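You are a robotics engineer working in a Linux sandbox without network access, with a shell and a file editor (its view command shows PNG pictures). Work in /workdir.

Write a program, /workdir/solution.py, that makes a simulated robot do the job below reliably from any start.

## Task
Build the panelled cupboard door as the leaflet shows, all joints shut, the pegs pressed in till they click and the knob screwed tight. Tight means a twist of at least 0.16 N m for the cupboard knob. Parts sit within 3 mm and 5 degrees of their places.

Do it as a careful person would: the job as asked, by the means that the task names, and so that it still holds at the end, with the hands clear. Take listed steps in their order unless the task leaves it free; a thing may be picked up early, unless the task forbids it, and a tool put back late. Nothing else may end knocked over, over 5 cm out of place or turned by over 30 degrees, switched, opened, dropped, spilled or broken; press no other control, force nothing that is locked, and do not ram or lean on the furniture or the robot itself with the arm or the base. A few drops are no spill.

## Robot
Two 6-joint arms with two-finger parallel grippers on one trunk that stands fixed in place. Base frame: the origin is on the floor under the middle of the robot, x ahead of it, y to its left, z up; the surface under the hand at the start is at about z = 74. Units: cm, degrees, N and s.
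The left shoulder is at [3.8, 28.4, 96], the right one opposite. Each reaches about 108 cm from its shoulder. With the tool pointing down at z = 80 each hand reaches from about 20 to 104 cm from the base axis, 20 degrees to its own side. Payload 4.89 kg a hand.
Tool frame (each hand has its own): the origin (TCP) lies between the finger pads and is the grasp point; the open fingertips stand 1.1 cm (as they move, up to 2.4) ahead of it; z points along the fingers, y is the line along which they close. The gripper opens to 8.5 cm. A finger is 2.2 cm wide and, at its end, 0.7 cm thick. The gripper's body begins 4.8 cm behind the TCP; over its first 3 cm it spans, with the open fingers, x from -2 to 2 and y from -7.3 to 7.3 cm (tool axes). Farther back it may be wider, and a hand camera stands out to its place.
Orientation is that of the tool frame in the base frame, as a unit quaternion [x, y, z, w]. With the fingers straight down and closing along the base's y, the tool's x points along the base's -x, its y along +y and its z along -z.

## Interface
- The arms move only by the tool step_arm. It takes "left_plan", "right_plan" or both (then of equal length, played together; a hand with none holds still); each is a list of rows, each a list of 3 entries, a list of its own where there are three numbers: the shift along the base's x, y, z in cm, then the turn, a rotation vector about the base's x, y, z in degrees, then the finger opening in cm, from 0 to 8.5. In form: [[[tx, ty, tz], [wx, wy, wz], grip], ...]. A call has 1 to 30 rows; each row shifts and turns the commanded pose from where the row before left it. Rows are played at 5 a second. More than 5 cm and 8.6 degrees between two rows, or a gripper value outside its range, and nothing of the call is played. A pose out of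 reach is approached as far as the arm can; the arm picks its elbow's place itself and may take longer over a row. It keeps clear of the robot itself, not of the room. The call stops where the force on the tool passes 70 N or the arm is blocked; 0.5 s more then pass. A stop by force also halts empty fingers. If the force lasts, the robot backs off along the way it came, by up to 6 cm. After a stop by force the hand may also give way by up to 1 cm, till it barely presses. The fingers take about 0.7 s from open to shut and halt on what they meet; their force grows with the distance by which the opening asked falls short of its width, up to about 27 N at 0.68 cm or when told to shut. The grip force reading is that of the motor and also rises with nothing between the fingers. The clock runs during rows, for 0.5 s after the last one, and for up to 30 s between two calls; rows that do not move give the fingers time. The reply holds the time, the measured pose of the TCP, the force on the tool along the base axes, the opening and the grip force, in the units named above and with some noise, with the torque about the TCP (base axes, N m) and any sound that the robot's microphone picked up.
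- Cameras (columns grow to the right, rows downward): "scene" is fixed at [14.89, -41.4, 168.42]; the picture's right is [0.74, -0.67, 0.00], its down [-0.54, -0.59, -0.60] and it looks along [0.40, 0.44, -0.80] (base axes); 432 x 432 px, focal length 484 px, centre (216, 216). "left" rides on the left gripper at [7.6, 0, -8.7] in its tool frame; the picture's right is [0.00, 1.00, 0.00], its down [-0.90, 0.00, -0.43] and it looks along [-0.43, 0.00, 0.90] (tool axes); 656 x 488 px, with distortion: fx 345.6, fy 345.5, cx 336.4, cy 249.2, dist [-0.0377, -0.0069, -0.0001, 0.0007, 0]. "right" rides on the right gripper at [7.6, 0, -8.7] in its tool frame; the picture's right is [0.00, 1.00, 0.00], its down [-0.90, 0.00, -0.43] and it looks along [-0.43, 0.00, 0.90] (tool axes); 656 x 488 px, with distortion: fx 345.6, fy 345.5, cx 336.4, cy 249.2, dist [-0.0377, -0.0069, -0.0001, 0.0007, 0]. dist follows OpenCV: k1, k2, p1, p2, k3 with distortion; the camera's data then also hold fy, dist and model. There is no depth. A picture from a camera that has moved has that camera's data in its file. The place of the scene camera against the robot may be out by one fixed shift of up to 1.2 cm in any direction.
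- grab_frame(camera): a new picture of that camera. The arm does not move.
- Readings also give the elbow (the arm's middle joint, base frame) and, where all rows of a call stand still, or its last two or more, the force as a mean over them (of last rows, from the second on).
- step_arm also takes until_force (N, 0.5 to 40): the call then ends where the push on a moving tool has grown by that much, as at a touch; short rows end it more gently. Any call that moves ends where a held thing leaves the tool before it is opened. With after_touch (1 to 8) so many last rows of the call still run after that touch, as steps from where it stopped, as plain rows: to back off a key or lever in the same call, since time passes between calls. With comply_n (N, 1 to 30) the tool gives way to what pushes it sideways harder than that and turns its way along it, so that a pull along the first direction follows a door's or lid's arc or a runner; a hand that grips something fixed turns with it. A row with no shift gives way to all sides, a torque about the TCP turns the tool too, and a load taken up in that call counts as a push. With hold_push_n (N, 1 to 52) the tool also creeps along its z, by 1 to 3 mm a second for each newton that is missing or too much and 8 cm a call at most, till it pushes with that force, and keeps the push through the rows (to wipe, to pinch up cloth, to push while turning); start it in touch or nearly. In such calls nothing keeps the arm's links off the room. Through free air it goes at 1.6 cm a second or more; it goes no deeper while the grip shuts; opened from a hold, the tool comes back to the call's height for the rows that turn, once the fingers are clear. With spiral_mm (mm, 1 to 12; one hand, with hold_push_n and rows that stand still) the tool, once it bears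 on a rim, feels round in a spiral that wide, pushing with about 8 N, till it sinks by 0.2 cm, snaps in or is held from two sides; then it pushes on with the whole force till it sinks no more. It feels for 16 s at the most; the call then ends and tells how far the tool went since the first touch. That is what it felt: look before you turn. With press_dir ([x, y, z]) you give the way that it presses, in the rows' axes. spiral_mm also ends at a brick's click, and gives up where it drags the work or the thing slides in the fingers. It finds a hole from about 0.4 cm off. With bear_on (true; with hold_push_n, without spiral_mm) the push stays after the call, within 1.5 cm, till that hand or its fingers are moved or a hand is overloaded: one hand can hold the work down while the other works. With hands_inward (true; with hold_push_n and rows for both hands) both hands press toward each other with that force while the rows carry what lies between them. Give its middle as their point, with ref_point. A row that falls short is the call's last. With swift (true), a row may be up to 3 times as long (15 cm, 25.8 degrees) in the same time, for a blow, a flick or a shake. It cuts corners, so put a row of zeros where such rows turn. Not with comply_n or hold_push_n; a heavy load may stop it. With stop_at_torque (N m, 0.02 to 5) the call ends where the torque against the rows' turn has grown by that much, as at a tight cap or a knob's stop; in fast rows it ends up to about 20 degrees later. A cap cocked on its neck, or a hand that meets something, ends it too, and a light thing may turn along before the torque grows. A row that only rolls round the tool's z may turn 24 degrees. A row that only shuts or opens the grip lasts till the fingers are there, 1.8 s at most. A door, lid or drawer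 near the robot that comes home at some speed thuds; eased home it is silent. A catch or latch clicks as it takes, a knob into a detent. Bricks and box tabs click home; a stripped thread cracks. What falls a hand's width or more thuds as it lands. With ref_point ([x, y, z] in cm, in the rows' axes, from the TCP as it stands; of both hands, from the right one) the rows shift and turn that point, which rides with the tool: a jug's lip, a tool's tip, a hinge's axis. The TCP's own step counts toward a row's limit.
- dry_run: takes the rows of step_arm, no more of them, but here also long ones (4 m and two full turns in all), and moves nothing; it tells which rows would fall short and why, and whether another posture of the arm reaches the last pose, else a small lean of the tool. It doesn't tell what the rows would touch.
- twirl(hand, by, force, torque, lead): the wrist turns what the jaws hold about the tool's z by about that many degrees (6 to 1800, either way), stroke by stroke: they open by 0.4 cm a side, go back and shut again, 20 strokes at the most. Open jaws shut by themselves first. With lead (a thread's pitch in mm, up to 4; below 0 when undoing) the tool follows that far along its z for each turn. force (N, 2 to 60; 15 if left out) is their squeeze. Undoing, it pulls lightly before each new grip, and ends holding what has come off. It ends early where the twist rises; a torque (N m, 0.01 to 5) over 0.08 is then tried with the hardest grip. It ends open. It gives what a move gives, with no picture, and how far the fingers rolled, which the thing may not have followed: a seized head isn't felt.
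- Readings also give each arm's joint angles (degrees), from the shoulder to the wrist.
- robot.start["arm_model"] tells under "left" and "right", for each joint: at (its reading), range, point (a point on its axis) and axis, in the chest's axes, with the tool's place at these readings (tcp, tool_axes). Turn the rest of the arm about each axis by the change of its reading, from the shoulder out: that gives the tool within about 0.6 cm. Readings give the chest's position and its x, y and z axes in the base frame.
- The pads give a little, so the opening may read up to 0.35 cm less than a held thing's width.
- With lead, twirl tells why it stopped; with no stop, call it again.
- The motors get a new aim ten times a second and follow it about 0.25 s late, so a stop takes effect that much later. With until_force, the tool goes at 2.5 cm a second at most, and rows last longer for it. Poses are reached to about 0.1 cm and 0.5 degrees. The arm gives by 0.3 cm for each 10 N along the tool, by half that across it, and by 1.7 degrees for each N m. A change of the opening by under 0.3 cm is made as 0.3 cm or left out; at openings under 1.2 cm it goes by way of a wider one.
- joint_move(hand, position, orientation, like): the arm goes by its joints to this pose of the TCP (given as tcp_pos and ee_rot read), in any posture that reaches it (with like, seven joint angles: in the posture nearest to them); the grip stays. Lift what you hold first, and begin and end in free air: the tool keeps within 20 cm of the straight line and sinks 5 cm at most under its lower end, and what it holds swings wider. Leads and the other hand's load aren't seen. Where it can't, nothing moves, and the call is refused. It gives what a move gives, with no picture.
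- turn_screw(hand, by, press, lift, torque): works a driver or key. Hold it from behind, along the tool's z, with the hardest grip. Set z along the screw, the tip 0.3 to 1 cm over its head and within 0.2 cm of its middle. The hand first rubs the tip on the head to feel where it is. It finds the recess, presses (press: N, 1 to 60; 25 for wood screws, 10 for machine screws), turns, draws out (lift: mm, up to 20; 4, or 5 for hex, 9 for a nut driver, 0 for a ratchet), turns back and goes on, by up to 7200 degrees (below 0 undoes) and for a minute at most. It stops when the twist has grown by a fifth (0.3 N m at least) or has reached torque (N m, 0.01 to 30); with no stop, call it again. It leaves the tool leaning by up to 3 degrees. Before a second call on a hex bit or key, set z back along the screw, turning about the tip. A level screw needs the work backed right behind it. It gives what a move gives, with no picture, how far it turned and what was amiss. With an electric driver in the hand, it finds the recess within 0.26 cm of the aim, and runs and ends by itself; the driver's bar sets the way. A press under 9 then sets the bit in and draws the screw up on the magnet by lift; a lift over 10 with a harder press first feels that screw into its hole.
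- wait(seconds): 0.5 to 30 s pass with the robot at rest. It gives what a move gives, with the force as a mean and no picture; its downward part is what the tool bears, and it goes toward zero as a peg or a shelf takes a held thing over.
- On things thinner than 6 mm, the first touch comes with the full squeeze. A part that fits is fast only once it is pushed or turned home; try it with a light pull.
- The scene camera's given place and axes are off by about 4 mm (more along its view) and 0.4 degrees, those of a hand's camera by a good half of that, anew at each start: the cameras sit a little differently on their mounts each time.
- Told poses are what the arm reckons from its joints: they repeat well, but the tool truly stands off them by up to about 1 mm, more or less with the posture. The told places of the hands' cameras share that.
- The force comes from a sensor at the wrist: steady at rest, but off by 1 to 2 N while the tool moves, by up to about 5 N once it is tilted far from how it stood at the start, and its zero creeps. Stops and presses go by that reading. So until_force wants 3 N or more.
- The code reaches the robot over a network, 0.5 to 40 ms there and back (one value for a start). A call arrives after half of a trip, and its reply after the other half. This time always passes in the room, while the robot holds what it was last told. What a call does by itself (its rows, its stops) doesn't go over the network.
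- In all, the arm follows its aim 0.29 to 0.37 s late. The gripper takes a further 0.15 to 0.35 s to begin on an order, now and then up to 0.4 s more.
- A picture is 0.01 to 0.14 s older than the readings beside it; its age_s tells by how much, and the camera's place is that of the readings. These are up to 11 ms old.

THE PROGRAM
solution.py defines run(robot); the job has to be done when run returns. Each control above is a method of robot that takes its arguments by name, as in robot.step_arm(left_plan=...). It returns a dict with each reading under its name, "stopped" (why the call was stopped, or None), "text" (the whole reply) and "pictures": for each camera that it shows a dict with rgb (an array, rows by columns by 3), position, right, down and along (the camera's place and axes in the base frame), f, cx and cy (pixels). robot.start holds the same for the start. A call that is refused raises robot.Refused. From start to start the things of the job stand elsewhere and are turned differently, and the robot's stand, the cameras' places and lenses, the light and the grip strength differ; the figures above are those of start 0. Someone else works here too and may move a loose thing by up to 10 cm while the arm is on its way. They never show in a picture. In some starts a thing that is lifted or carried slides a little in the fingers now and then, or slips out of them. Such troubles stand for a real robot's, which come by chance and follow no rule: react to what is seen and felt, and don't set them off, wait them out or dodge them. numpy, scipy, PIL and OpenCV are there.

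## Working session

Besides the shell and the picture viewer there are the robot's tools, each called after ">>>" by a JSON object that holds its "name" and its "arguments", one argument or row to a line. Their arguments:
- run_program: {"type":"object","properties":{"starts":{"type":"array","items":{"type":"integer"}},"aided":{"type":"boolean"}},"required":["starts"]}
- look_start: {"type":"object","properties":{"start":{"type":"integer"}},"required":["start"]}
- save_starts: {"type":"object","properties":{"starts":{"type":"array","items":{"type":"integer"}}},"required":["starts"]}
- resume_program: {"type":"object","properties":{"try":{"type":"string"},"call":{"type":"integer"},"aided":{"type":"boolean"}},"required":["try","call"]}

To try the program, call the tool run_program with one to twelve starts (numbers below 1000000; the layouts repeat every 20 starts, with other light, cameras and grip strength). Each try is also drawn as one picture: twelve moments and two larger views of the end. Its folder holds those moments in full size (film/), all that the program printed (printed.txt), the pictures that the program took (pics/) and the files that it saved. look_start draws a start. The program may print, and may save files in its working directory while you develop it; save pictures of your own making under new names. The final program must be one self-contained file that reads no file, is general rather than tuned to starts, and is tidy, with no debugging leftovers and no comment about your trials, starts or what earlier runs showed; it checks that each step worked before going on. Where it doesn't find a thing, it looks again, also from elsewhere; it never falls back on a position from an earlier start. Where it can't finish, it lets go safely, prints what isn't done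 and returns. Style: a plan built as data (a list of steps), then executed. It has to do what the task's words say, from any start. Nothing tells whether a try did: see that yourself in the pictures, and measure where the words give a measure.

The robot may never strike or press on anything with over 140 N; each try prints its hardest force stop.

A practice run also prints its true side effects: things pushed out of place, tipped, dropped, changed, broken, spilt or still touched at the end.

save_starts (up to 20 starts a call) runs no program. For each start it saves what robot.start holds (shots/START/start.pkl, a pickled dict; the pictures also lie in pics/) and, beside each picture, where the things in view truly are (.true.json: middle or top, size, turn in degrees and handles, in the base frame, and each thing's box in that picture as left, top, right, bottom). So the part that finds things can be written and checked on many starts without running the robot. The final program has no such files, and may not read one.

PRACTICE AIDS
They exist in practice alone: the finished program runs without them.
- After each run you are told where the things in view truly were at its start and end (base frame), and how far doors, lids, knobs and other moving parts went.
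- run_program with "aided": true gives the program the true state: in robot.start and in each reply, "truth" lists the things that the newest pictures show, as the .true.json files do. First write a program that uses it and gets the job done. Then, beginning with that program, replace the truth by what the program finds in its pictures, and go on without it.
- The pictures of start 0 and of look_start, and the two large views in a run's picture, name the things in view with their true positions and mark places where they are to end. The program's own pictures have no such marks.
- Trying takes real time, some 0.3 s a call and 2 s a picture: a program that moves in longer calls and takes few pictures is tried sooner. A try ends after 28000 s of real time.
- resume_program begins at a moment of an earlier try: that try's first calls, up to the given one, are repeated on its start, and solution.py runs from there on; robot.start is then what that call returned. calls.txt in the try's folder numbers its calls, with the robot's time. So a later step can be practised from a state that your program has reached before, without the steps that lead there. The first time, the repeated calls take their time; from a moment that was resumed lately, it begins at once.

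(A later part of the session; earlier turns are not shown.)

View /workdir/view/a.png

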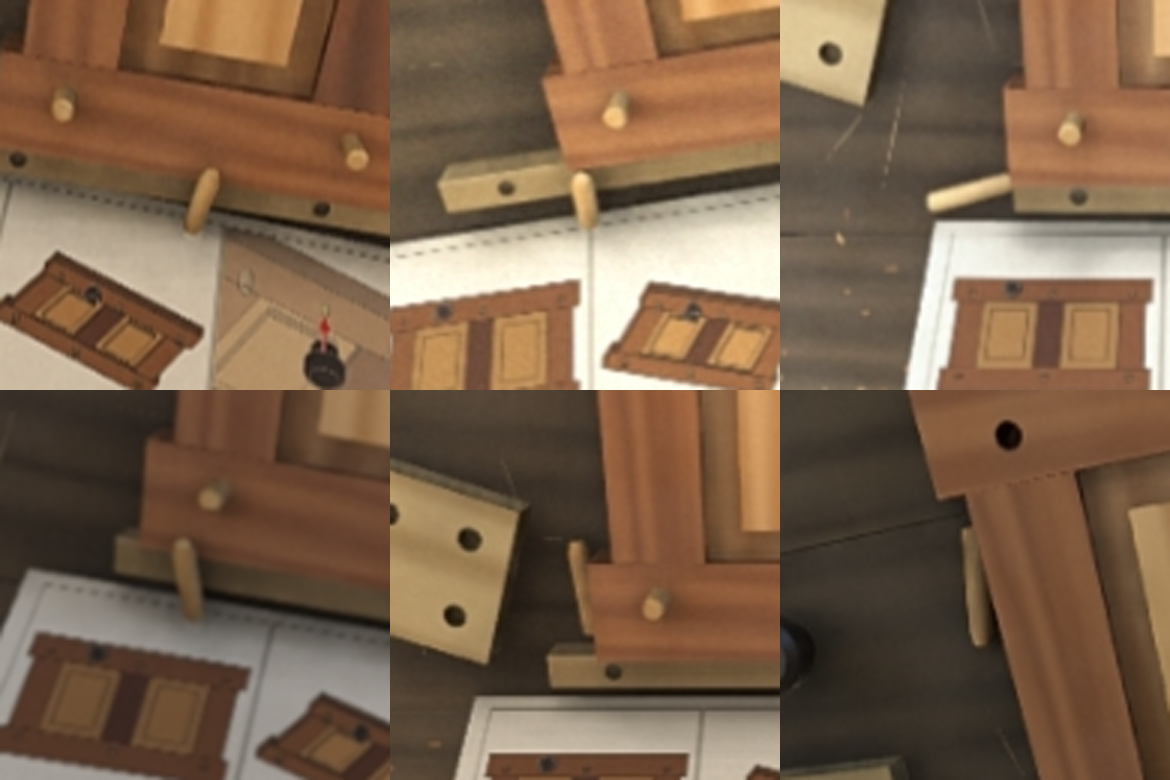

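```bash
cd /workdir && wc -l src/* && cat build.sh devbuild.sh && cat src/10_model.py src/20_view.py
```

```text
  159 src/10_model.py
   81 src/20_view.py
   81 src/30_find.py
  320 src/35_fit.py
  125 src/40_arm.py
  203 src/50_bench.py
  337 src/60_handling.py
  264 src/70_steps.py
   51 src/80_run.py
 1621 total
#!/bin/bash
cd /workdir; cat src/[0-9]*.py > ${1:-dev/sol.py}
#!/bin/bash
# devbuild.sh [extra.py] [state.pkl ...] : solution.py with the logger; with states, resumes from the one whose clock fits
cd /workdir; ./build.sh
X=""; if [[ "$1" == *.py ]]; then X=$1; shift; fi
cat dev/sol.py dev/logger.py $X > solution.py
if [ -n "$1" ]; then python3 - "$@" <<'P'
import sys,re,os
d={}
for f in sys.argv[1:]:
    n=re.findall(r'state_(\d+)',f)[0]
    t=float(re.search(r'^ *([\d.]+) +#%s '%n,open(os.path.dirname(f)+'/log.txt').read(),re.M).group(1)); d[t]=open(f,'rb').read().hex(); print(os.path.dirname(f),n,t)
s=open('solution.py').read(); s=s.replace("RESUME = None","RESUME = %r"%d); open('solution.py','w').write(s)
P
fi
"""Builds the panelled cupboard door against the batten on the table.

Units are cm, degrees and N, in the base frame. A flat pose is (x, y, yaw). Every part has its long side
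along its own x and its groove, if it has just one, on its own +y side.
"""
import functools
import itertools
import re
from dataclasses import dataclass, replace

import cv2
import numpy as np
from scipy.optimize import least_squares
from scipy.spatial import ConvexHull
from scipy.spatial.transform import Rotation

TABLE = 74.0
THICK = 2.7
HOVER = 6.5
RELEASE = .5
ROUND = 15
SIDE = {'left': 1, 'right': -1}
STILL = (0, 0, 0), (0, 0, 0)


@dataclass(frozen=True, eq=False)
class Kind:
    """The shape and look of a sort of thing, and the ways to hold it across its first box."""
    boxes: tuple                # concentric: half length, half width, bottom, top
    holes: tuple = ()           # x, y, z, radius
    colour: tuple = (0, 0, 0)   # against the table's: log brightness, log red/green, log green/blue
    symmetry: int = 360         # the least turn that leaves it the same
    floors: tuple = (.5,)       # heights for the fingertips, the best first
    shifts: tuple = (0,)        # distances of the grip from the middle
    lean: int = 30              # the most that the tool may lean
    tilt: float = 0             # how far it has fallen over, head toward -x

    @property
    def half(self):
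        return np.max(self.boxes, 0)[:2]

    @property
    def width(self):
        return 2 * self.boxes[0][1]

    @property
    def middle(self):
        return np.array([0, 0, TABLE + np.mean(self.boxes[0][2:])])


def peg_kind(tilt, level):
    """A peg that has fallen over so far, with its lowest point on a level."""
    c, s = np.cos(np.radians(tilt)), np.sin(np.radians(tilt))
    rise = 2.15 * abs(c) + .45 * s
    return Kind(((2.15 * s + .45 * abs(c), .45, level, level + 2 * rise),), symmetry=360 if tilt else ROUND,
                floors=(level + rise + .55 * c - .35 * s,), shifts=(0, -1.2, 1.2) if tilt == 90 else (-1.2 * s,),
                lean=70 if tilt else 35, tilt=tilt)


STILE = Kind(((15.5, 2.2, 0, THICK),), tuple((x, .7, THICK, .46) for x in (-12.5, 0, 12.5)), (.4, .23, .19),
             floors=(.5, 2), shifts=(0, 2, -2, 3.6, -3.6), lean=20)
RAIL = Kind(((6, 2, 0, THICK), (8.8, 1.2, .92, 1.78)), tuple((x, 0, 1.78, .515) for x in (-7.5, 7.5)), (.38, .24, .18),
            floors=(.5, 1.95), shifts=(0, 2, -2, 3.6, -3.6))
DARK_RAIL = replace(RAIL, colour=(.15, .23, .07), symmetry=180)
PANEL = Kind(((4.5, 2.75, 0, THICK), (6.7, 4.85, .95, 1.75)), (), (.7, .11, .22), 180, (1.95,), (0, 2, -2), 0)
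BLOCK = Kind(((5.4, 3.6, 0, 2),), (), (.6, 0, .12), lean=0)
BATTEN = Kind(((17, .8, 0, 1.8),), tuple((x, 0, 1.8, .35) for x in (-14, 0, 14)), (.5, 0, .12))
KNOB = Kind(((1.5, 1.5, 0, 3.2),), symmetry=ROUND, floors=(1.5,), lean=35)
UPENDED_KNOB = replace(KNOB, floors=(.4,), tilt=180)
LYING_KNOB = Kind(((1.6, 1.5, 0, 2.9),), floors=(.4,), shifts=(-.6,), lean=70, tilt=90)
SEATED_KNOB = Kind(((1.5, 1.5, 3.3, 6.5),), symmetry=ROUND, floors=(4.5,), lean=0)
SOCKET = .8  # the level of a peg's tip in the block
PEG, PRESSED_PEG, STANDING_PEG, LYING_PEG = peg_kind(0, SOCKET), peg_kind(0, .35), peg_kind(0, 0), peg_kind(90, 0)
PEG_HEAD = replace(PEG, boxes=((0, 0, 0, 0),), floors=(4.75,))  # for the shut fingers
ENDWISE_PEGS = {90 + skew: Kind(((.45, 2.15, 0, .9),), symmetry=180, floors=(.1,), shifts=(0, shift, -shift), lean=0)
                for size, shift in ((0, .85), (8, .7), (16, .45), (24, .25)) for skew in (size, -size)}  # by their turn
STUD = np.array([6.2, -.2, 3.8])
PEG_SPOTS = [(x, y, 0) for y in (1.8, -1.8) for x in (3.6, 0, -3.6)]


@dataclass(frozen=True)
class Slot:
    """A part's place in the door, and the length of the lane along which it slides there. The door's origin
    lies on the batten's face, and its x points away from the robot."""
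    name: str
    part: str
    place: tuple
    lane: float


SLOTS = (Slot('hinge stile', 'hinge stile', (-2.2, 0, 90), 2.5),
         Slot('left rail', 'end rail', (-10.4, 12.5, 180), 4),
         Slot('right rail', 'end rail', (-10.4, -12.5, 0), 4),
         Slot('middle rail', 'dark rail', (-10.4, 0, 0), 4),
         Slot('left panel', 'panel', (-10.4, 6.25, 0), 16),
         Slot('right panel', 'panel', (-10.4, -6.25, 0), 16),
         Slot('knob stile', 'knob stile', (-18.6, 0, -90), 5.5))


@dataclass(eq=False)
class Thing:
    """Lies at its place on the table, or at that place on its base; the place is None while it is not known."""
    name: str
    kind: Kind
    place: tuple = None
    base: 'Thing' = None
    slot: Slot = None
    groove_seen: bool = False

    @property
    def pose(self):
        if self.base is None:
            return self.place
        return None if self.base.pose is None else compose(self.base.pose, self.place)


class Trouble(Exception):
    """A step did not work; the text says what was seen or felt."""


# ---------------------------------------------------------------- plane geometry

def wrap(angle, period=360):
    return (angle + period / 2) % period - period / 2


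def turn(yaw):
    c, s = np.cos(np.radians(yaw)), np.sin(np.radians(yaw))
    return np.array([[c, -s, 0], [s, c, 0], [0, 0, 1]])


def to_world(pose, points):
    """Points given against a flat pose on the table, in the base frame."""
    return np.asarray(points, float) @ turn(pose[2]).T + (pose[0], pose[1], TABLE)


def to_local(pose, points):
    return (np.asarray(points, float) - (pose[0], pose[1], TABLE)) @ turn(pose[2])


def compose(pose, offset):
    return np.append(to_world(pose, (offset[0], offset[1], 0))[:2], wrap(pose[2] + offset[2]))


def relative(pose, other):
    return np.append(to_local(pose, (other[0], other[1], 0))[:2], wrap(other[2] - pose[2]))


def unit(vectors):
    return vectors / (np.linalg.norm(vectors, axis=-1, keepdims=True) + 1e-9)


def corners(xs, ys, zs):
    return np.array(list(itertools.product(xs, ys, zs)), float)


def fingertip(opening):
    """How far the fingertips stand ahead of the TCP."""
    return 2.4 - .956 * (5.69 - np.sqrt(5.715 ** 2 - (opening / 2 - .52) ** 2))


# ---------------------------------------------------------------- pictures

CAMERA_AT = np.array([7.6, 0, -8.7])
CAMERA_AXES = np.array([[0, 1, 0], [-.903, 0, -.43], [-.43, 0, .903]])


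class View:
    """A hand camera's picture, with the pixels that the gripper hides marked."""

    def __init__(self, picture, opening, mount):
        self.rgb = picture['rgb'].astype(np.float32)
        self.told = np.array(picture['position']), np.array([picture[k] for k in ('right', 'down', 'along')])
        self.focal = np.array([picture['f'], picture.get('fy', picture['f'])])
        self.centre = np.array([picture['cx'], picture['cy']])
        self.dist = picture.get('dist', (0,) * 5)
        self.set_mount(mount)
        self.open_pixels = self.gripper_mask(opening, mount)
        self.red = cv2.GaussianBlur(self.rgb[..., 0] - .4 * self.rgb[..., 2], (0, 0), .8)
        self.log = np.log(cv2.GaussianBlur(self.rgb, (0, 0), .9) + 1)
        self.tint = None

    def set_mount(self, mount):
        """Corrects the told place by a shift and a rotation vector in the camera's own axes."""
        position, axes = self.told
        self.position = position + mount[:3] @ axes
        self.axes = Rotation.from_rotvec(mount[3:], degrees=True).as_matrix().T @ axes

    def lens(self, rays):
        x, y = np.moveaxis(rays[..., :2] / np.maximum(rays[..., 2:], 1e-3), -1, 0)
        k1, k2, p1, p2, k3 = self.dist
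        r2 = np.minimum(x * x + y * y, 2)
        scale = 1 + r2 * (k1 + r2 * (k2 + r2 * k3))
        bent = np.stack([x * scale + 2 * p1 * x * y + p2 * (r2 + 2 * x * x),
                         y * scale + 2 * p2 * x * y + p1 * (r2 + 2 * y * y)], -1)
        return np.clip(bent * self.focal + self.centre, -5000, 5000)

    def project(self, points):
        return self.lens((points - self.position) @ self.axes.T)

    def gripper_mask(self, opening, mount):
        mask = np.full(self.rgb.shape[:2], 1, np.uint8)
        half, tip = opening / 2, fingertip(opening)
        finger = corners((-1.3, 1.3), (half - .15, half + 1.4), (tip - 4.5, tip + .2))
        links = np.vstack([corners((-2, 2), (half - .2, half + 2.6), (tip - 3.9,)), corners((-2, 2), (1.2, 8), (-6.2,))])
        palm = corners((-2, 2), (0, 5), (-7.5, -5.3))
        for body, side in itertools.product((finger, links, palm), (1, -1)):
            rays = (body * (1, side, 1) - CAMERA_AT) @ CAMERA_AXES.T - mount[:3]
            cv2.fillConvexPoly(mask, cv2.convexHull(self.lens(rays).astype(np.int32)), 0)
        mask[:2] = mask[-2:] = mask[:, :2] = mask[:, -2:] = 0
        return mask

    def sample(self, image, points):
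        """The image's values at points in the room, and whether the picture shows them."""
        shape, count = points.shape[:-1], points.size // 3
        uv = np.zeros((count // 512 + 1, 512, 2), np.float32)
        uv.reshape(-1, 2)[:count] = self.project(points.reshape(-1, 3))
        values = cv2.remap(image, uv, None, cv2.INTER_LINEAR, borderMode=cv2.BORDER_REPLICATE)
        shown = cv2.remap(self.open_pixels, uv, None, cv2.INTER_NEAREST).ravel()[:count] > 0
        return values.reshape(-1, *image.shape[2:])[:count].reshape(shape + image.shape[2:]), shown.reshape(shape)

    def change(self, points, steps):
        """How much the colour differs between a step before and a step behind each point, up to 1."""
        ahead, behind = (self.sample(self.log, points + way * steps)[0] for way in (1, -1))
        return np.tanh(np.linalg.norm(ahead - behind, axis=-1) / .2)

    def set_tint(self, bare_points):
        """Expresses the picture's colours against the table's, read at points that are mostly bare table."""
        red, green, blue = np.moveaxis(self.log, -1, 0)
        tint = np.dstack([self.log.mean(2), red - green, green - blue])
        values, shown = self.sample(tint, bare_points)
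        self.tint = tint - np.median(values[shown] if shown.sum() > 20 else tint[self.open_pixels > 0], 0)
        clipped = self.rgb[..., 0] > 245
        self.tint[clipped, 1] = np.maximum(self.tint[clipped, 1], self.tint[clipped, 2] / 2)

    def hide(self, points):
        """Marks what lies behind a convex thing as not shown."""
        ahead = points[(points - self.position) @ self.axes[2] > 2]
        if len(ahead) > 2:
            cv2.fillConvexPoly(self.open_pixels, cv2.convexHull(self.project(ahead).astype(np.int32)), 0)
```

```bash
cd /workdir && cat src/30_find.py src/35_fit.py
```

```text
def grid(xs, ys, z):
    x, y = np.meshgrid(xs, ys, indexing='ij')
    return np.dstack([x, y, np.full(x.shape, z)])


class Chart:
    """The views' colours on a level plane, seen from above: the median over the views that show a cell."""

    def __init__(self, views, bounds, height, cell=.4):
        self.cell = cell
        self.points = grid(np.arange(*bounds[0], cell), np.arange(*bounds[1], cell), TABLE + height)
        layers, shown = map(np.array, zip(*(view.sample(view.tint, self.points) for view in views)))
        layers = np.sort(np.where(shown[..., None], layers, 9), 0)
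        count = shown.sum(0)[None, ..., None]
        self.tint = sum(np.take_along_axis(layers, np.maximum(count - k, 0) // 2, 0)[0] for k in (0, 1)) / 2
        self.shown = shown.any(0).astype(np.float32)

    def like(self, colour, spread=(.28, .07, .07)):
        return np.exp(-.5 * (((self.tint - colour) / spread) ** 2).sum(-1)).astype(np.float32) * self.shown

    def match(self, kind, likeness, yaws=range(0, 180, 5), prior=0):
        """The pose at which the kind's outline best encloses alike cells and no more, and its score up to 1."""
        reach = int((np.hypot(*kind.half) + 1.6) / self.cell)
        steps = np.arange(-reach, reach + 1) * self.cell
        best = (-9, None)
        for yaw in yaws:
            distance = outside(kind, grid(steps, steps, 0) @ turn(yaw))
            means = []
            for kernel in (np.clip(.5 - distance / self.cell, 0, 1), (distance > .5) & (distance < 1.6)):
                kernel = (kernel / kernel.sum()).astype(np.float32)
                total, seen = (cv2.filter2D(layer, -1, kernel, borderType=cv2.BORDER_CONSTANT) for layer in (likeness, self.shown))
                means.append(total / np.maximum(seen, .6))
            score = means[0] - means[1] + prior
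            peak = np.unravel_index(score.argmax(), score.shape)
            if score[peak] > best[0]:
                best = (float(score[peak]), np.append(self.points[peak][:2], yaw))
        return best


def outside(kind, local):
    """How far points lie outside the kind's plan; negative inside."""
    x, y = abs(local[..., 0]), abs(local[..., 1])
    if kind.symmetry == ROUND:
        return np.hypot(x, y) - kind.half[0]
    return np.min([np.maximum(x - box[0], y - box[1]) for box in kind.boxes], 0)


def find_batten(views):
    """The pale bar that runs across the table with the white leaflet right behind it."""
    chart = Chart(views, ((50, 115), (-50, 50)), 1.8, 1 / 3)
    white = ((chart.tint[..., 0] > .4) & (chart.tint[..., 1:].sum(-1) < 0)).astype(np.float32)
    backed = cv2.blur(np.roll(white, -12, 0) - np.roll(white, 6, 0), (100, 3))
    score, pose = chart.match(BATTEN, chart.like(BATTEN.colour, (.35, .07, .08)), range(84, 97, 2), .4 * backed)
    return pose if score > .4 else None


def find_table(views, batten):
    """The table top's bounds, ((front, back), (right, left)), measured outward from the batten."""
    chart = Chart(views, ((batten[0] - 50, batten[0] + 35), (batten[1] - 65, batten[1] + 65)), 0, .5)
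    wooden = chart.tint[..., 1:].sum(-1) > .1
    bare = (chart.like((0, 0, 0), (.3, .04, .05)) - .35) * chart.shown * ~wooden
    x, y = chart.points[:, 0, 0] - batten[0], chart.points[0, :, 1] - batten[1]

    def edge(profile, at, way):
        order = np.flatnonzero(at * way > 0)[::way]
        return at[order[np.cumsum(profile[order]).argmax()]]

    sides = [edge(bare[(x > -30) & (x < 15)].sum(0), y, way) for way in (-1, 1)]
    flanks = (y > sides[0]) & (y < sides[1]) & (abs(y) > 30)
    return np.array([[edge(bare[:, flanks].sum(1), x, way) for way in (-1, 1)], sides]) + batten[:2, None]


def find_leaflet(views, batten):
    """The corners of the wedge that the leaflet fills, from the white strip at its foot behind the batten."""
    chart = Chart(views, ((batten[0] + 3.5, batten[0] + 5.5), (batten[1] - 45, batten[1] + 45)), 2, .5)
    white = ((chart.tint[..., 0] > .4) * chart.shown).mean(0)
    middle = chart.points[0, np.convolve(white, np.ones(84), 'same').argmax(), 1]
    profile = ((1, 0), (3, 2), (20.5, 27), (22, 27), (22, 0))
    return np.array([(batten[0] + x, middle + y, TABLE + z) for x, z in profile for y in (-22, 22)])


BLOOM = .035  # how far beyond its true place a bright edge shows


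def outline(kind):
    """Points on the kind's level edges, and at each the way in which the picture should turn darker."""
    points, ways = [], []
    for *half, bottom, top in kind.boxes:
        for axis, sign, z in itertools.product((0, 1), (1, -1), (bottom, top)):
            run = half[1 - axis] - .3
            way = np.eye(3)[axis] * sign
            for along in np.linspace(-run, run, int(run * 4) + 2):
                points.append(way * half[axis] + np.eye(3)[1 - axis] * along + (0, 0, z))
                ways.append(way)
    for *centre, radius in kind.holes:
        for way in (turn(angle)[:, 0] for angle in range(0, 360, 20)):
            points.append(centre + way * radius)
            ways.append(-way)
    return np.array(points), np.array(ways)


def covered(points, eye, things):
    """Which points lie in or behind one of the things, given as (kind, pose)."""
    hidden = np.zeros(len(points), bool)
    for kind, pose in things:
        start = to_local(pose, points)
        ray = to_local(pose, eye) - start + 1e-9
        for x, y, bottom, top in kind.boxes:
            cuts = (np.array([(-x, -y, bottom - .01), (x, y, top + .01)])[:, None] - start) / ray
            hidden |= np.maximum(cuts.min(0).max(1), 0) < cuts.max(0).min(1)
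    return hidden


class Edges:
    """How sharply one view turns darker across a part's expected edges, where no other part lies before or behind."""

    def __init__(self, view, kind, pose, others, span):
        self.view = view
        local, ways = outline(kind)
        local = local + ways * BLOOM
        points, across = to_world(pose, local), ways @ turn(pose[2]).T
        self.pixel = np.linalg.norm(points.mean(0) - view.position) / view.focal[0]
        self.steps = np.arange(-int(span / self.pixel) * 2 - 8, int(span / self.pixel) * 2 + 9) * self.pixel / 2
        values, shown = view.sample(view.red, points[:, None] + across[:, None] * self.steps[:, None])
        beside = points + across * .15 + np.outer(local[:, 2] > 0, (0, 0, .03))
        sight = beside - view.position
        depth = np.minimum(np.where((sight * across).sum(1) < 0, .3, 1.05), local[:, 2])
        backdrop = beside - sight * (depth / sight[:, 2])[:, None]
        keep = (shown[:, abs(self.steps) < 3 * self.pixel].all(1) & ~covered(beside, view.position, [(kind, pose)])
                & ~covered(backdrop, view.position, others))
        drop = -np.gradient(values, axis=1) * 2 / (values + 15)
        self.strength = (np.tanh(np.maximum(drop, 0) / .15) * shown)[keep]
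        self.local, self.ways, self.points, self.across = local[keep], ways[keep], points[keep], across[keep]

    def score(self, moves):
        """The summed strength for each small move (dx, dy, dyaw) of the part in its own axes."""
        lever = np.radians(self.local[:, 0] * self.ways[:, 1] - self.local[:, 1] * self.ways[:, 0])
        shift = moves @ np.column_stack([self.ways[:, :2], lever]).T
        index = np.clip(np.rint((shift - self.steps[0]) * 2 / self.pixel), 0, len(self.steps) - 1).astype(int)
        return self.strength[np.arange(len(self.local)), index].sum(1)

    def lock(self):
        """Notes where in the picture the nearest real edge runs, and how clear it is."""
        near = self.strength * np.exp(-.5 * (self.steps / self.pixel / 2.5) ** 2)
        peak = self.steps[near.argmax(1)]
        mass = (self.strength * (abs(self.steps - peak[:, None]) < 2.1 * self.pixel)) ** 3 + 1e-12
        shift = mass @ self.steps / mass.sum(1)
        self.weight = near.max(1)
        self.found = self.view.project(self.points + self.across * shift[:, None])
        tangent = self.view.project(self.points + np.cross(self.across, (0, 0, .05))) - self.view.project(self.points)
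        self.normal = tangent[:, ::-1] * (1, -1) / np.linalg.norm(tangent, axis=1, keepdims=True)

    def misfit(self, pose):
        """In pixels, for each point."""
        return ((self.view.project(to_world(pose, self.local)) - self.found) * self.normal).sum(1)

    def cost(self, pose):
        return np.arctan(self.misfit(pose) / 1.4) * self.weight


def edges_in(views, kind, pose, others, span):
    return [e for e in (Edges(view, kind, pose, others, span) for view in views) if len(e.local) > 12]


def fit(kind, pose, views, others=(), span=.8):
    """Refines a pose by the part's edges. Gives it with the share of the shown edge points that agree: the
    lesser of that on its long sides and that on its ends and holes."""
    edges = edges_in(views, kind, pose, others, 2 * span)
    if not edges:
        return pose, 0
    steps = np.linspace(-span, span, 17)
    moves = corners(steps, steps, np.degrees(steps[::2] / np.hypot(*kind.half)))
    pose = compose(pose, moves[sum(e.score(moves) for e in edges).argmax()])
    for _ in range(3):
        edges = edges_in(views, kind, pose, others, 0)
        if not edges:
            return pose, 0
        for e in edges:
            e.lock()
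        start = pose
        pose = least_squares(lambda p: np.concatenate([e.cost(p) for e in edges] + [(p - start) * .5]), start).x
    agrees = np.concatenate([(abs(e.misfit(pose)) < 1.7) & (e.weight > .2) for e in edges])
    on_side = np.concatenate([abs(e.ways[:, 1]) == 1 for e in edges])
    return pose, min(agrees[group].sum() / (group.sum() + 4) for group in (on_side, ~on_side))


def calibrate(views, things):
    """The camera's true mount, from views of resting things with the wrist turned all round; None where
    the views do not agree on it."""
    mount, poses = np.zeros(6), np.array([pose for _, pose in things])

    def cost(values, soft):
        for view in views:
            view.set_mount(values[:6])
        now = values[6:].reshape(-1, 3)
        errors = [e.misfit(now[i]) * e.weight / 3 if soft else e.cost(now[i]) for i, e in edges]
        return np.concatenate(errors + [values[:6] * 3, (now - poses).ravel() * .1])

    for first in (True, False, False):
        edges, agreeing = [], set()
        for (i, (kind, _)), view in itertools.product(enumerate(things), views):
            others = things[:i] + things[i + 1:]
            pose, share = fit(kind, poses[i], [view], others, .9 if first else .2)
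            for e in edges_in([view], kind, pose, others, 0):
                if share > .45 and len(e.local) > 60:
                    e.lock()
                    edges.append((i, e))
                    if np.linalg.norm((pose - poses[i])[:2]) < .08:
                        agreeing.add(view)
        values = least_squares(cost, np.append(mount, poses), args=(first,)).x
        cost(values, first)
        mount, poses = values[:6], values[6:].reshape(-1, 3)
    return mount if len(agreeing) >= .7 * len(views) else None


KNOB_PROFILE = np.array([(1.1, 3.2), (1.47, 2.8), (1.35, 1.6), (.9, 0)])  # radius, height


def knob_scores(views, places):
    """For each place, how evenly a standing knob shows there: two sharp rings, an outline darker than the table
    and a greyer top."""
    ways = np.array([turn(angle)[:, 0] for angle in range(0, 360, 24)])
    total, count = np.zeros((2, len(places), len(ways)))
    for view in views:
        light = np.minimum(view.tint[..., 0], .5)
        warmth = np.minimum(cv2.GaussianBlur(view.tint[..., 1] + view.tint[..., 2], (0, 0), 1.5), .05)
        seen = np.flatnonzero(view.sample(light, places + (0, 0, 2.8))[1])

        def drop(image, first, second):
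            return view.sample(image, first)[0] - view.sample(image, second)[0]

        for chunk in np.array_split(seen, len(seen) // 9000 + 1):
            feet, rays = places[chunk, None], places[chunk] - view.position
            slope = rays @ ways.T / (-rays[:, 2:] - 2.8)
            widest = KNOB_PROFILE[(KNOB_PROFILE[:, 0] + slope[..., None] * KNOB_PROFILE[:, 1]).argmax(-1)]
            rim = feet + ways * widest[..., :1] + widest[..., 1:] * (0, 0, 1)
            pixel = ways * np.linalg.norm(rays, axis=1)[:, None, None] / view.focal[0]
            rings = [feet + ways * radius + (0, 0, height) for radius, height in KNOB_PROFILE[:2]]
            signs = [np.linalg.norm(drop(view.log, ring + pixel, ring - pixel), axis=-1) for ring in rings]
            signs += [drop(light, rim + ways * .3, rim - ways * .15), drop(warmth, rim + ways * .7, feet + ways * .8 + (0, 0, 3))]
            shown = view.sample(light, rim + ways * .3)[1]
            total[chunk] += np.tanh(np.array(signs) / .15).mean(0) * shown
            count[chunk] += shown
    scores = total / (count + .3)
    return scores.mean(1) - scores.std(1) / 2


def find_knob(views, bounds, things):
    """The best place for the knob within bounds and clear of the things, and its score up to 1."""
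    for cell in (.25, .05):
        places = grid(np.arange(*bounds[0], cell), np.arange(*bounds[1], cell), TABLE).reshape(-1, 3)
        for kind, pose in things:
            places = places[outside(kind, to_local(pose, places)) > 1]
        if not len(places):
            return 0, None
        scores = knob_scores(views, places)
        best = places[scores.argmax(), :2]
        bounds = best[:, None] + (-.4, .4)
    return scores.max(), np.append(best, 0)


def best_trace(view, lines, near, yaws):
    """Where near a place the picture best shows edges along some lines: a score up to 1 and the pose."""
    points, steps, found = [], [], []
    for a, b in (pair for line in lines for pair in zip(line, line[1:])):
        count = int(np.linalg.norm(b - a) / .3) + 1
        points += [a + (b - a) * (i + .5) / count for i in range(count)]
        steps += [np.cross(b - a, (0, 0, .07)) / np.linalg.norm((b - a)[:2])] * count
    places = grid(*(np.arange(-2, 2, .08) + near[:2, None]), TABLE).reshape(-1, 1, 3)
    for yaw in yaws:
        spots, across = places + points @ turn(yaw).T, steps @ turn(yaw).T
        scores = (view.change(spots, across) - view.change(spots, np.cross(across, (0, 0, 1)))).mean(1)
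        found.append((scores.max(), np.append(places[scores.argmax(), 0, :2], yaw)))
    return max(found, key=lambda option: option[0])


def knob_attitude(view, near):
    """How the knob rests, by a picture taken straight above it: its kind, a score up to 1 and its pose."""
    top, head, bore, foot = ([turn(angle)[:, 0] * radius + (0, 0, height) for angle in range(0, 361, 20)]
                             for radius, height in (*KNOB_PROFILE[:2], (.3, 3.2), (.95, 3.2)))
    flank = np.array([(1.6, 0, 2), (1.6, 1, 1.5), (.2, 1, 1.5), (0, 1.47, 1.5), (-1.2, 1.47, 1.5), (-1.6, 1.1, 1.5), (-1.6, 0, 2.4)])
    standing = UPENDED_KNOB, *best_trace(view, (bore, foot), near, (0,))
    if standing[1] < .36:
        standing = KNOB, *best_trace(view, (top, head), near, (0,))
    lying = LYING_KNOB, *best_trace(view, (flank, flank * (1, -1, 1)), near, range(0, 360, 8))
    return max(standing, lying, key=lambda option: option[1])


# A peg is (middle, axis from tip to head). Its outline has rows of (way along the axis, radius, direction in the
# picture), first for its two flanks, then for its head and its tapered tip.
PEG_OUTLINE = np.array([(along, .45, angle) for angle in (0, 180) for along in (-1.3, -.6, .1, .8, 1.5, 2)]
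                       + [(2.15, .44, angle) for angle in (50, 90, 130)] + [(-2, .33, -20), (-2.15, .27, -90), (-2, .33, 200)])


def peg_edges(views, pegs):
    """For each peg and each point of its outline, how sharply the views change across it, up to 1."""
    middles, axes = pegs[:, None, 0], pegs[:, None, 1]
    along, radius, angle = PEG_OUTLINE.T[..., None]
    c, s = np.cos(np.radians(angle)), np.sin(np.radians(angle))
    total = count = 0
    for view in views:
        rays = middles - view.position
        pixel = np.linalg.norm(rays, axis=-1, keepdims=True) / view.focal[0]
        side = unit(np.cross(axes, rays))
        ahead, squash = np.cross(unit(rays), side), (axes * unit(rays)).sum(-1, keepdims=True) ** 2
        points = middles + axes * along + radius * (c * side + s * squash * ahead) / np.sqrt(c * c + s * s * squash + 1e-4)
        across, onward = (view.change(points, way * pixel) for way in (c * side + s * ahead, c * ahead - s * side))
        shown = view.sample(view.red, points)[1]
        total, count = total + (across - .3 * onward) * shown, count + shown
    return total / (count + .3)


def peg_colour(views, points):
    tints, shown = map(np.array, zip(*(view.sample(view.tint, points) for view in views)))
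    return (np.exp(-.5 * (((tints - (.55, .07, .2)) / (.45, .065, .085)) ** 2).sum(-1)) * shown).sum(0) / (shown.sum(0) + .3)


def peg_belief(views, pegs):
    """For each peg, how well the weakest of its flanks and its pair of ends shows, with a share for its colour."""
    *flanks, ends = (part.mean(1) for part in np.split(peg_edges(views, pegs), 3, 1))
    return np.min([*flanks, ends + .1], 0) + peg_colour(views, pegs[:, :1] + pegs[:, 1:] * [[-.8], [.5], [1.9]]).mean(1) / 2


def tops(points, things, margin=0):
    """For each box of the things and each point, the level of the box's top if it lies under the point, else 0."""
    return np.array([top * (abs(to_local(pose, points)[:, :2]) < (x + margin, y + margin)).all(1)
                     for kind, pose in things for x, y, _, top in kind.boxes])


def resting_pegs(bounds, things):
    """Pegs that stand, lie or sit in a hole within bounds, on whatever is there; by attitude and place."""
    feet = grid(*(np.arange(low, high, .25) for low, high in bounds), TABLE).reshape(-1, 3)
    feet[:, 2] += tops(feet, things).max(0)
    attitudes = [(2.15, (0, 0, 1)), (.95, (0, 0, 1))] + [(.45, turn(yaw)[:, 0]) for yaw in range(0, 180, 15)]
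    return [np.stack([feet + (0, 0, height), 0 * feet + axis], 1) for height, axis in attitudes]


def likely_pegs(views, bounds, things, known):
    """Yields the places that look most like a peg, the best first, away from the known places."""
    pegs = np.vstack([row[peg_colour(views, row[:, 0]) > .15] for row in resting_pegs(bounds, things)])
    beliefs = np.concatenate([peg_belief(views, part) for part in np.array_split(pegs, len(pegs) // 5000 + 1)])
    for place in known:
        beliefs[np.linalg.norm(pegs[:, 0, :2] - place[:2], axis=1) < .8] = 0
    while len(pegs) and beliefs.max() > 0:
        place = pegs[beliefs.argmax(), 0] * (1, 1, 0)
        beliefs[np.linalg.norm(pegs[:, 0, :2] - place[:2], axis=1) < 2] = 0
        yield place


def fit_peg(views, bounds, things):
    """The peg that close views show best about some bounds: the belief in it, its tilt, its level and its pose."""
    pegs, random = np.vstack(resting_pegs(bounds, things)), np.random.default_rng(0)
    for spread in (.25, .15, .1, .06, .04, .02):
        pegs = np.repeat(pegs[np.argsort(peg_edges(views, pegs).mean(1))[-30:]], 50, 0)
        pegs += random.normal(0, spread, pegs.shape) * [[1], [.5]]
        pegs[::2, 1] *= np.where(pegs[::2, 1, 2:] < .6, -1, 1)
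        pegs[:, 1] = unit(pegs[:, 1])
    middle, axis = best = pegs[peg_edges(views, pegs).mean(1).argmax()]
    tilt = np.degrees(np.arccos(axis[2]))
    tilt = 0 if tilt < 6.5 else 90 if abs(tilt - 90) < 15 else tilt
    lowest = middle[2] - peg_kind(tilt, 0).middle[2]
    levels = np.append(tops(middle + np.outer((-1.5, 0, 1.5), axis), things, .6), SOCKET * (tilt < 45))
    level = levels[abs(levels - lowest).argmin()]
    belief = peg_belief(views, best[None])[0] - max(abs(level - lowest) - .3, 0) / 4
    return belief, tilt, level, np.append(middle[:2], np.degrees(np.arctan2(-axis[1], -axis[0])))


def groove_depth(view, pose, side, others):
    """How much darker the middle of a rail's side is than its upper lip; None where the view does not show it."""
    lip, slot = (to_world(pose, corners(np.linspace(-5, 5, 15), (2 * side,), zs)).reshape(15, -1, 3)
                 for zs in ((2, 2.2), (1.2, 1.4, 1.6)))
    light = np.log(view.rgb[..., 0] + 5)
    (upper, _), (lower, shown) = view.sample(light, lip), view.sample(light, slot)
    shown = shown.all(1) & ~covered(slot[:, 0] + turn(pose[2])[:, 1] * side * .1, view.position, others)
    return np.median((upper.mean(1) - lower.mean(1))[shown]) if shown.sum() > 5 else None


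def paleness(views, pose):
    """Lower for the dark rail than for the end rails."""
    points = to_world(pose, corners(np.linspace(-5, 5, 11), (-1, 0, 1), (THICK,)))
    tints = np.vstack([values[shown] for values, shown in (view.sample(view.tint, points) for view in views)])
    return np.median(tints, 0) @ (.3, -.3, 1)


def stud_is_bare(view, pose):
    """Whether the knob stile's wood shows round the stud."""
    points = to_world(pose, corners(STUD[0] + np.array([-.6, .6]), STUD[1] + np.array([-.6, .6]), (THICK,)))
    return np.median(view.sample(view.tint, points)[0][:, 1:].sum(1)) > .22


def brassiness(views, pose):
    """How much yellower a stile is at the stud's place than beside it."""
    levels = []
    for view in views:
        points = to_world(pose, [(STUD[0] + x, STUD[1], THICK + .6) for x in (0, -2, 2)])
        yellow, shown = view.sample(view.tint[..., 2] - view.tint[..., 1], points)
        if shown.all():
            levels.append(yellow[0] - yellow[1:].mean())
    return np.mean(levels or [0])
```

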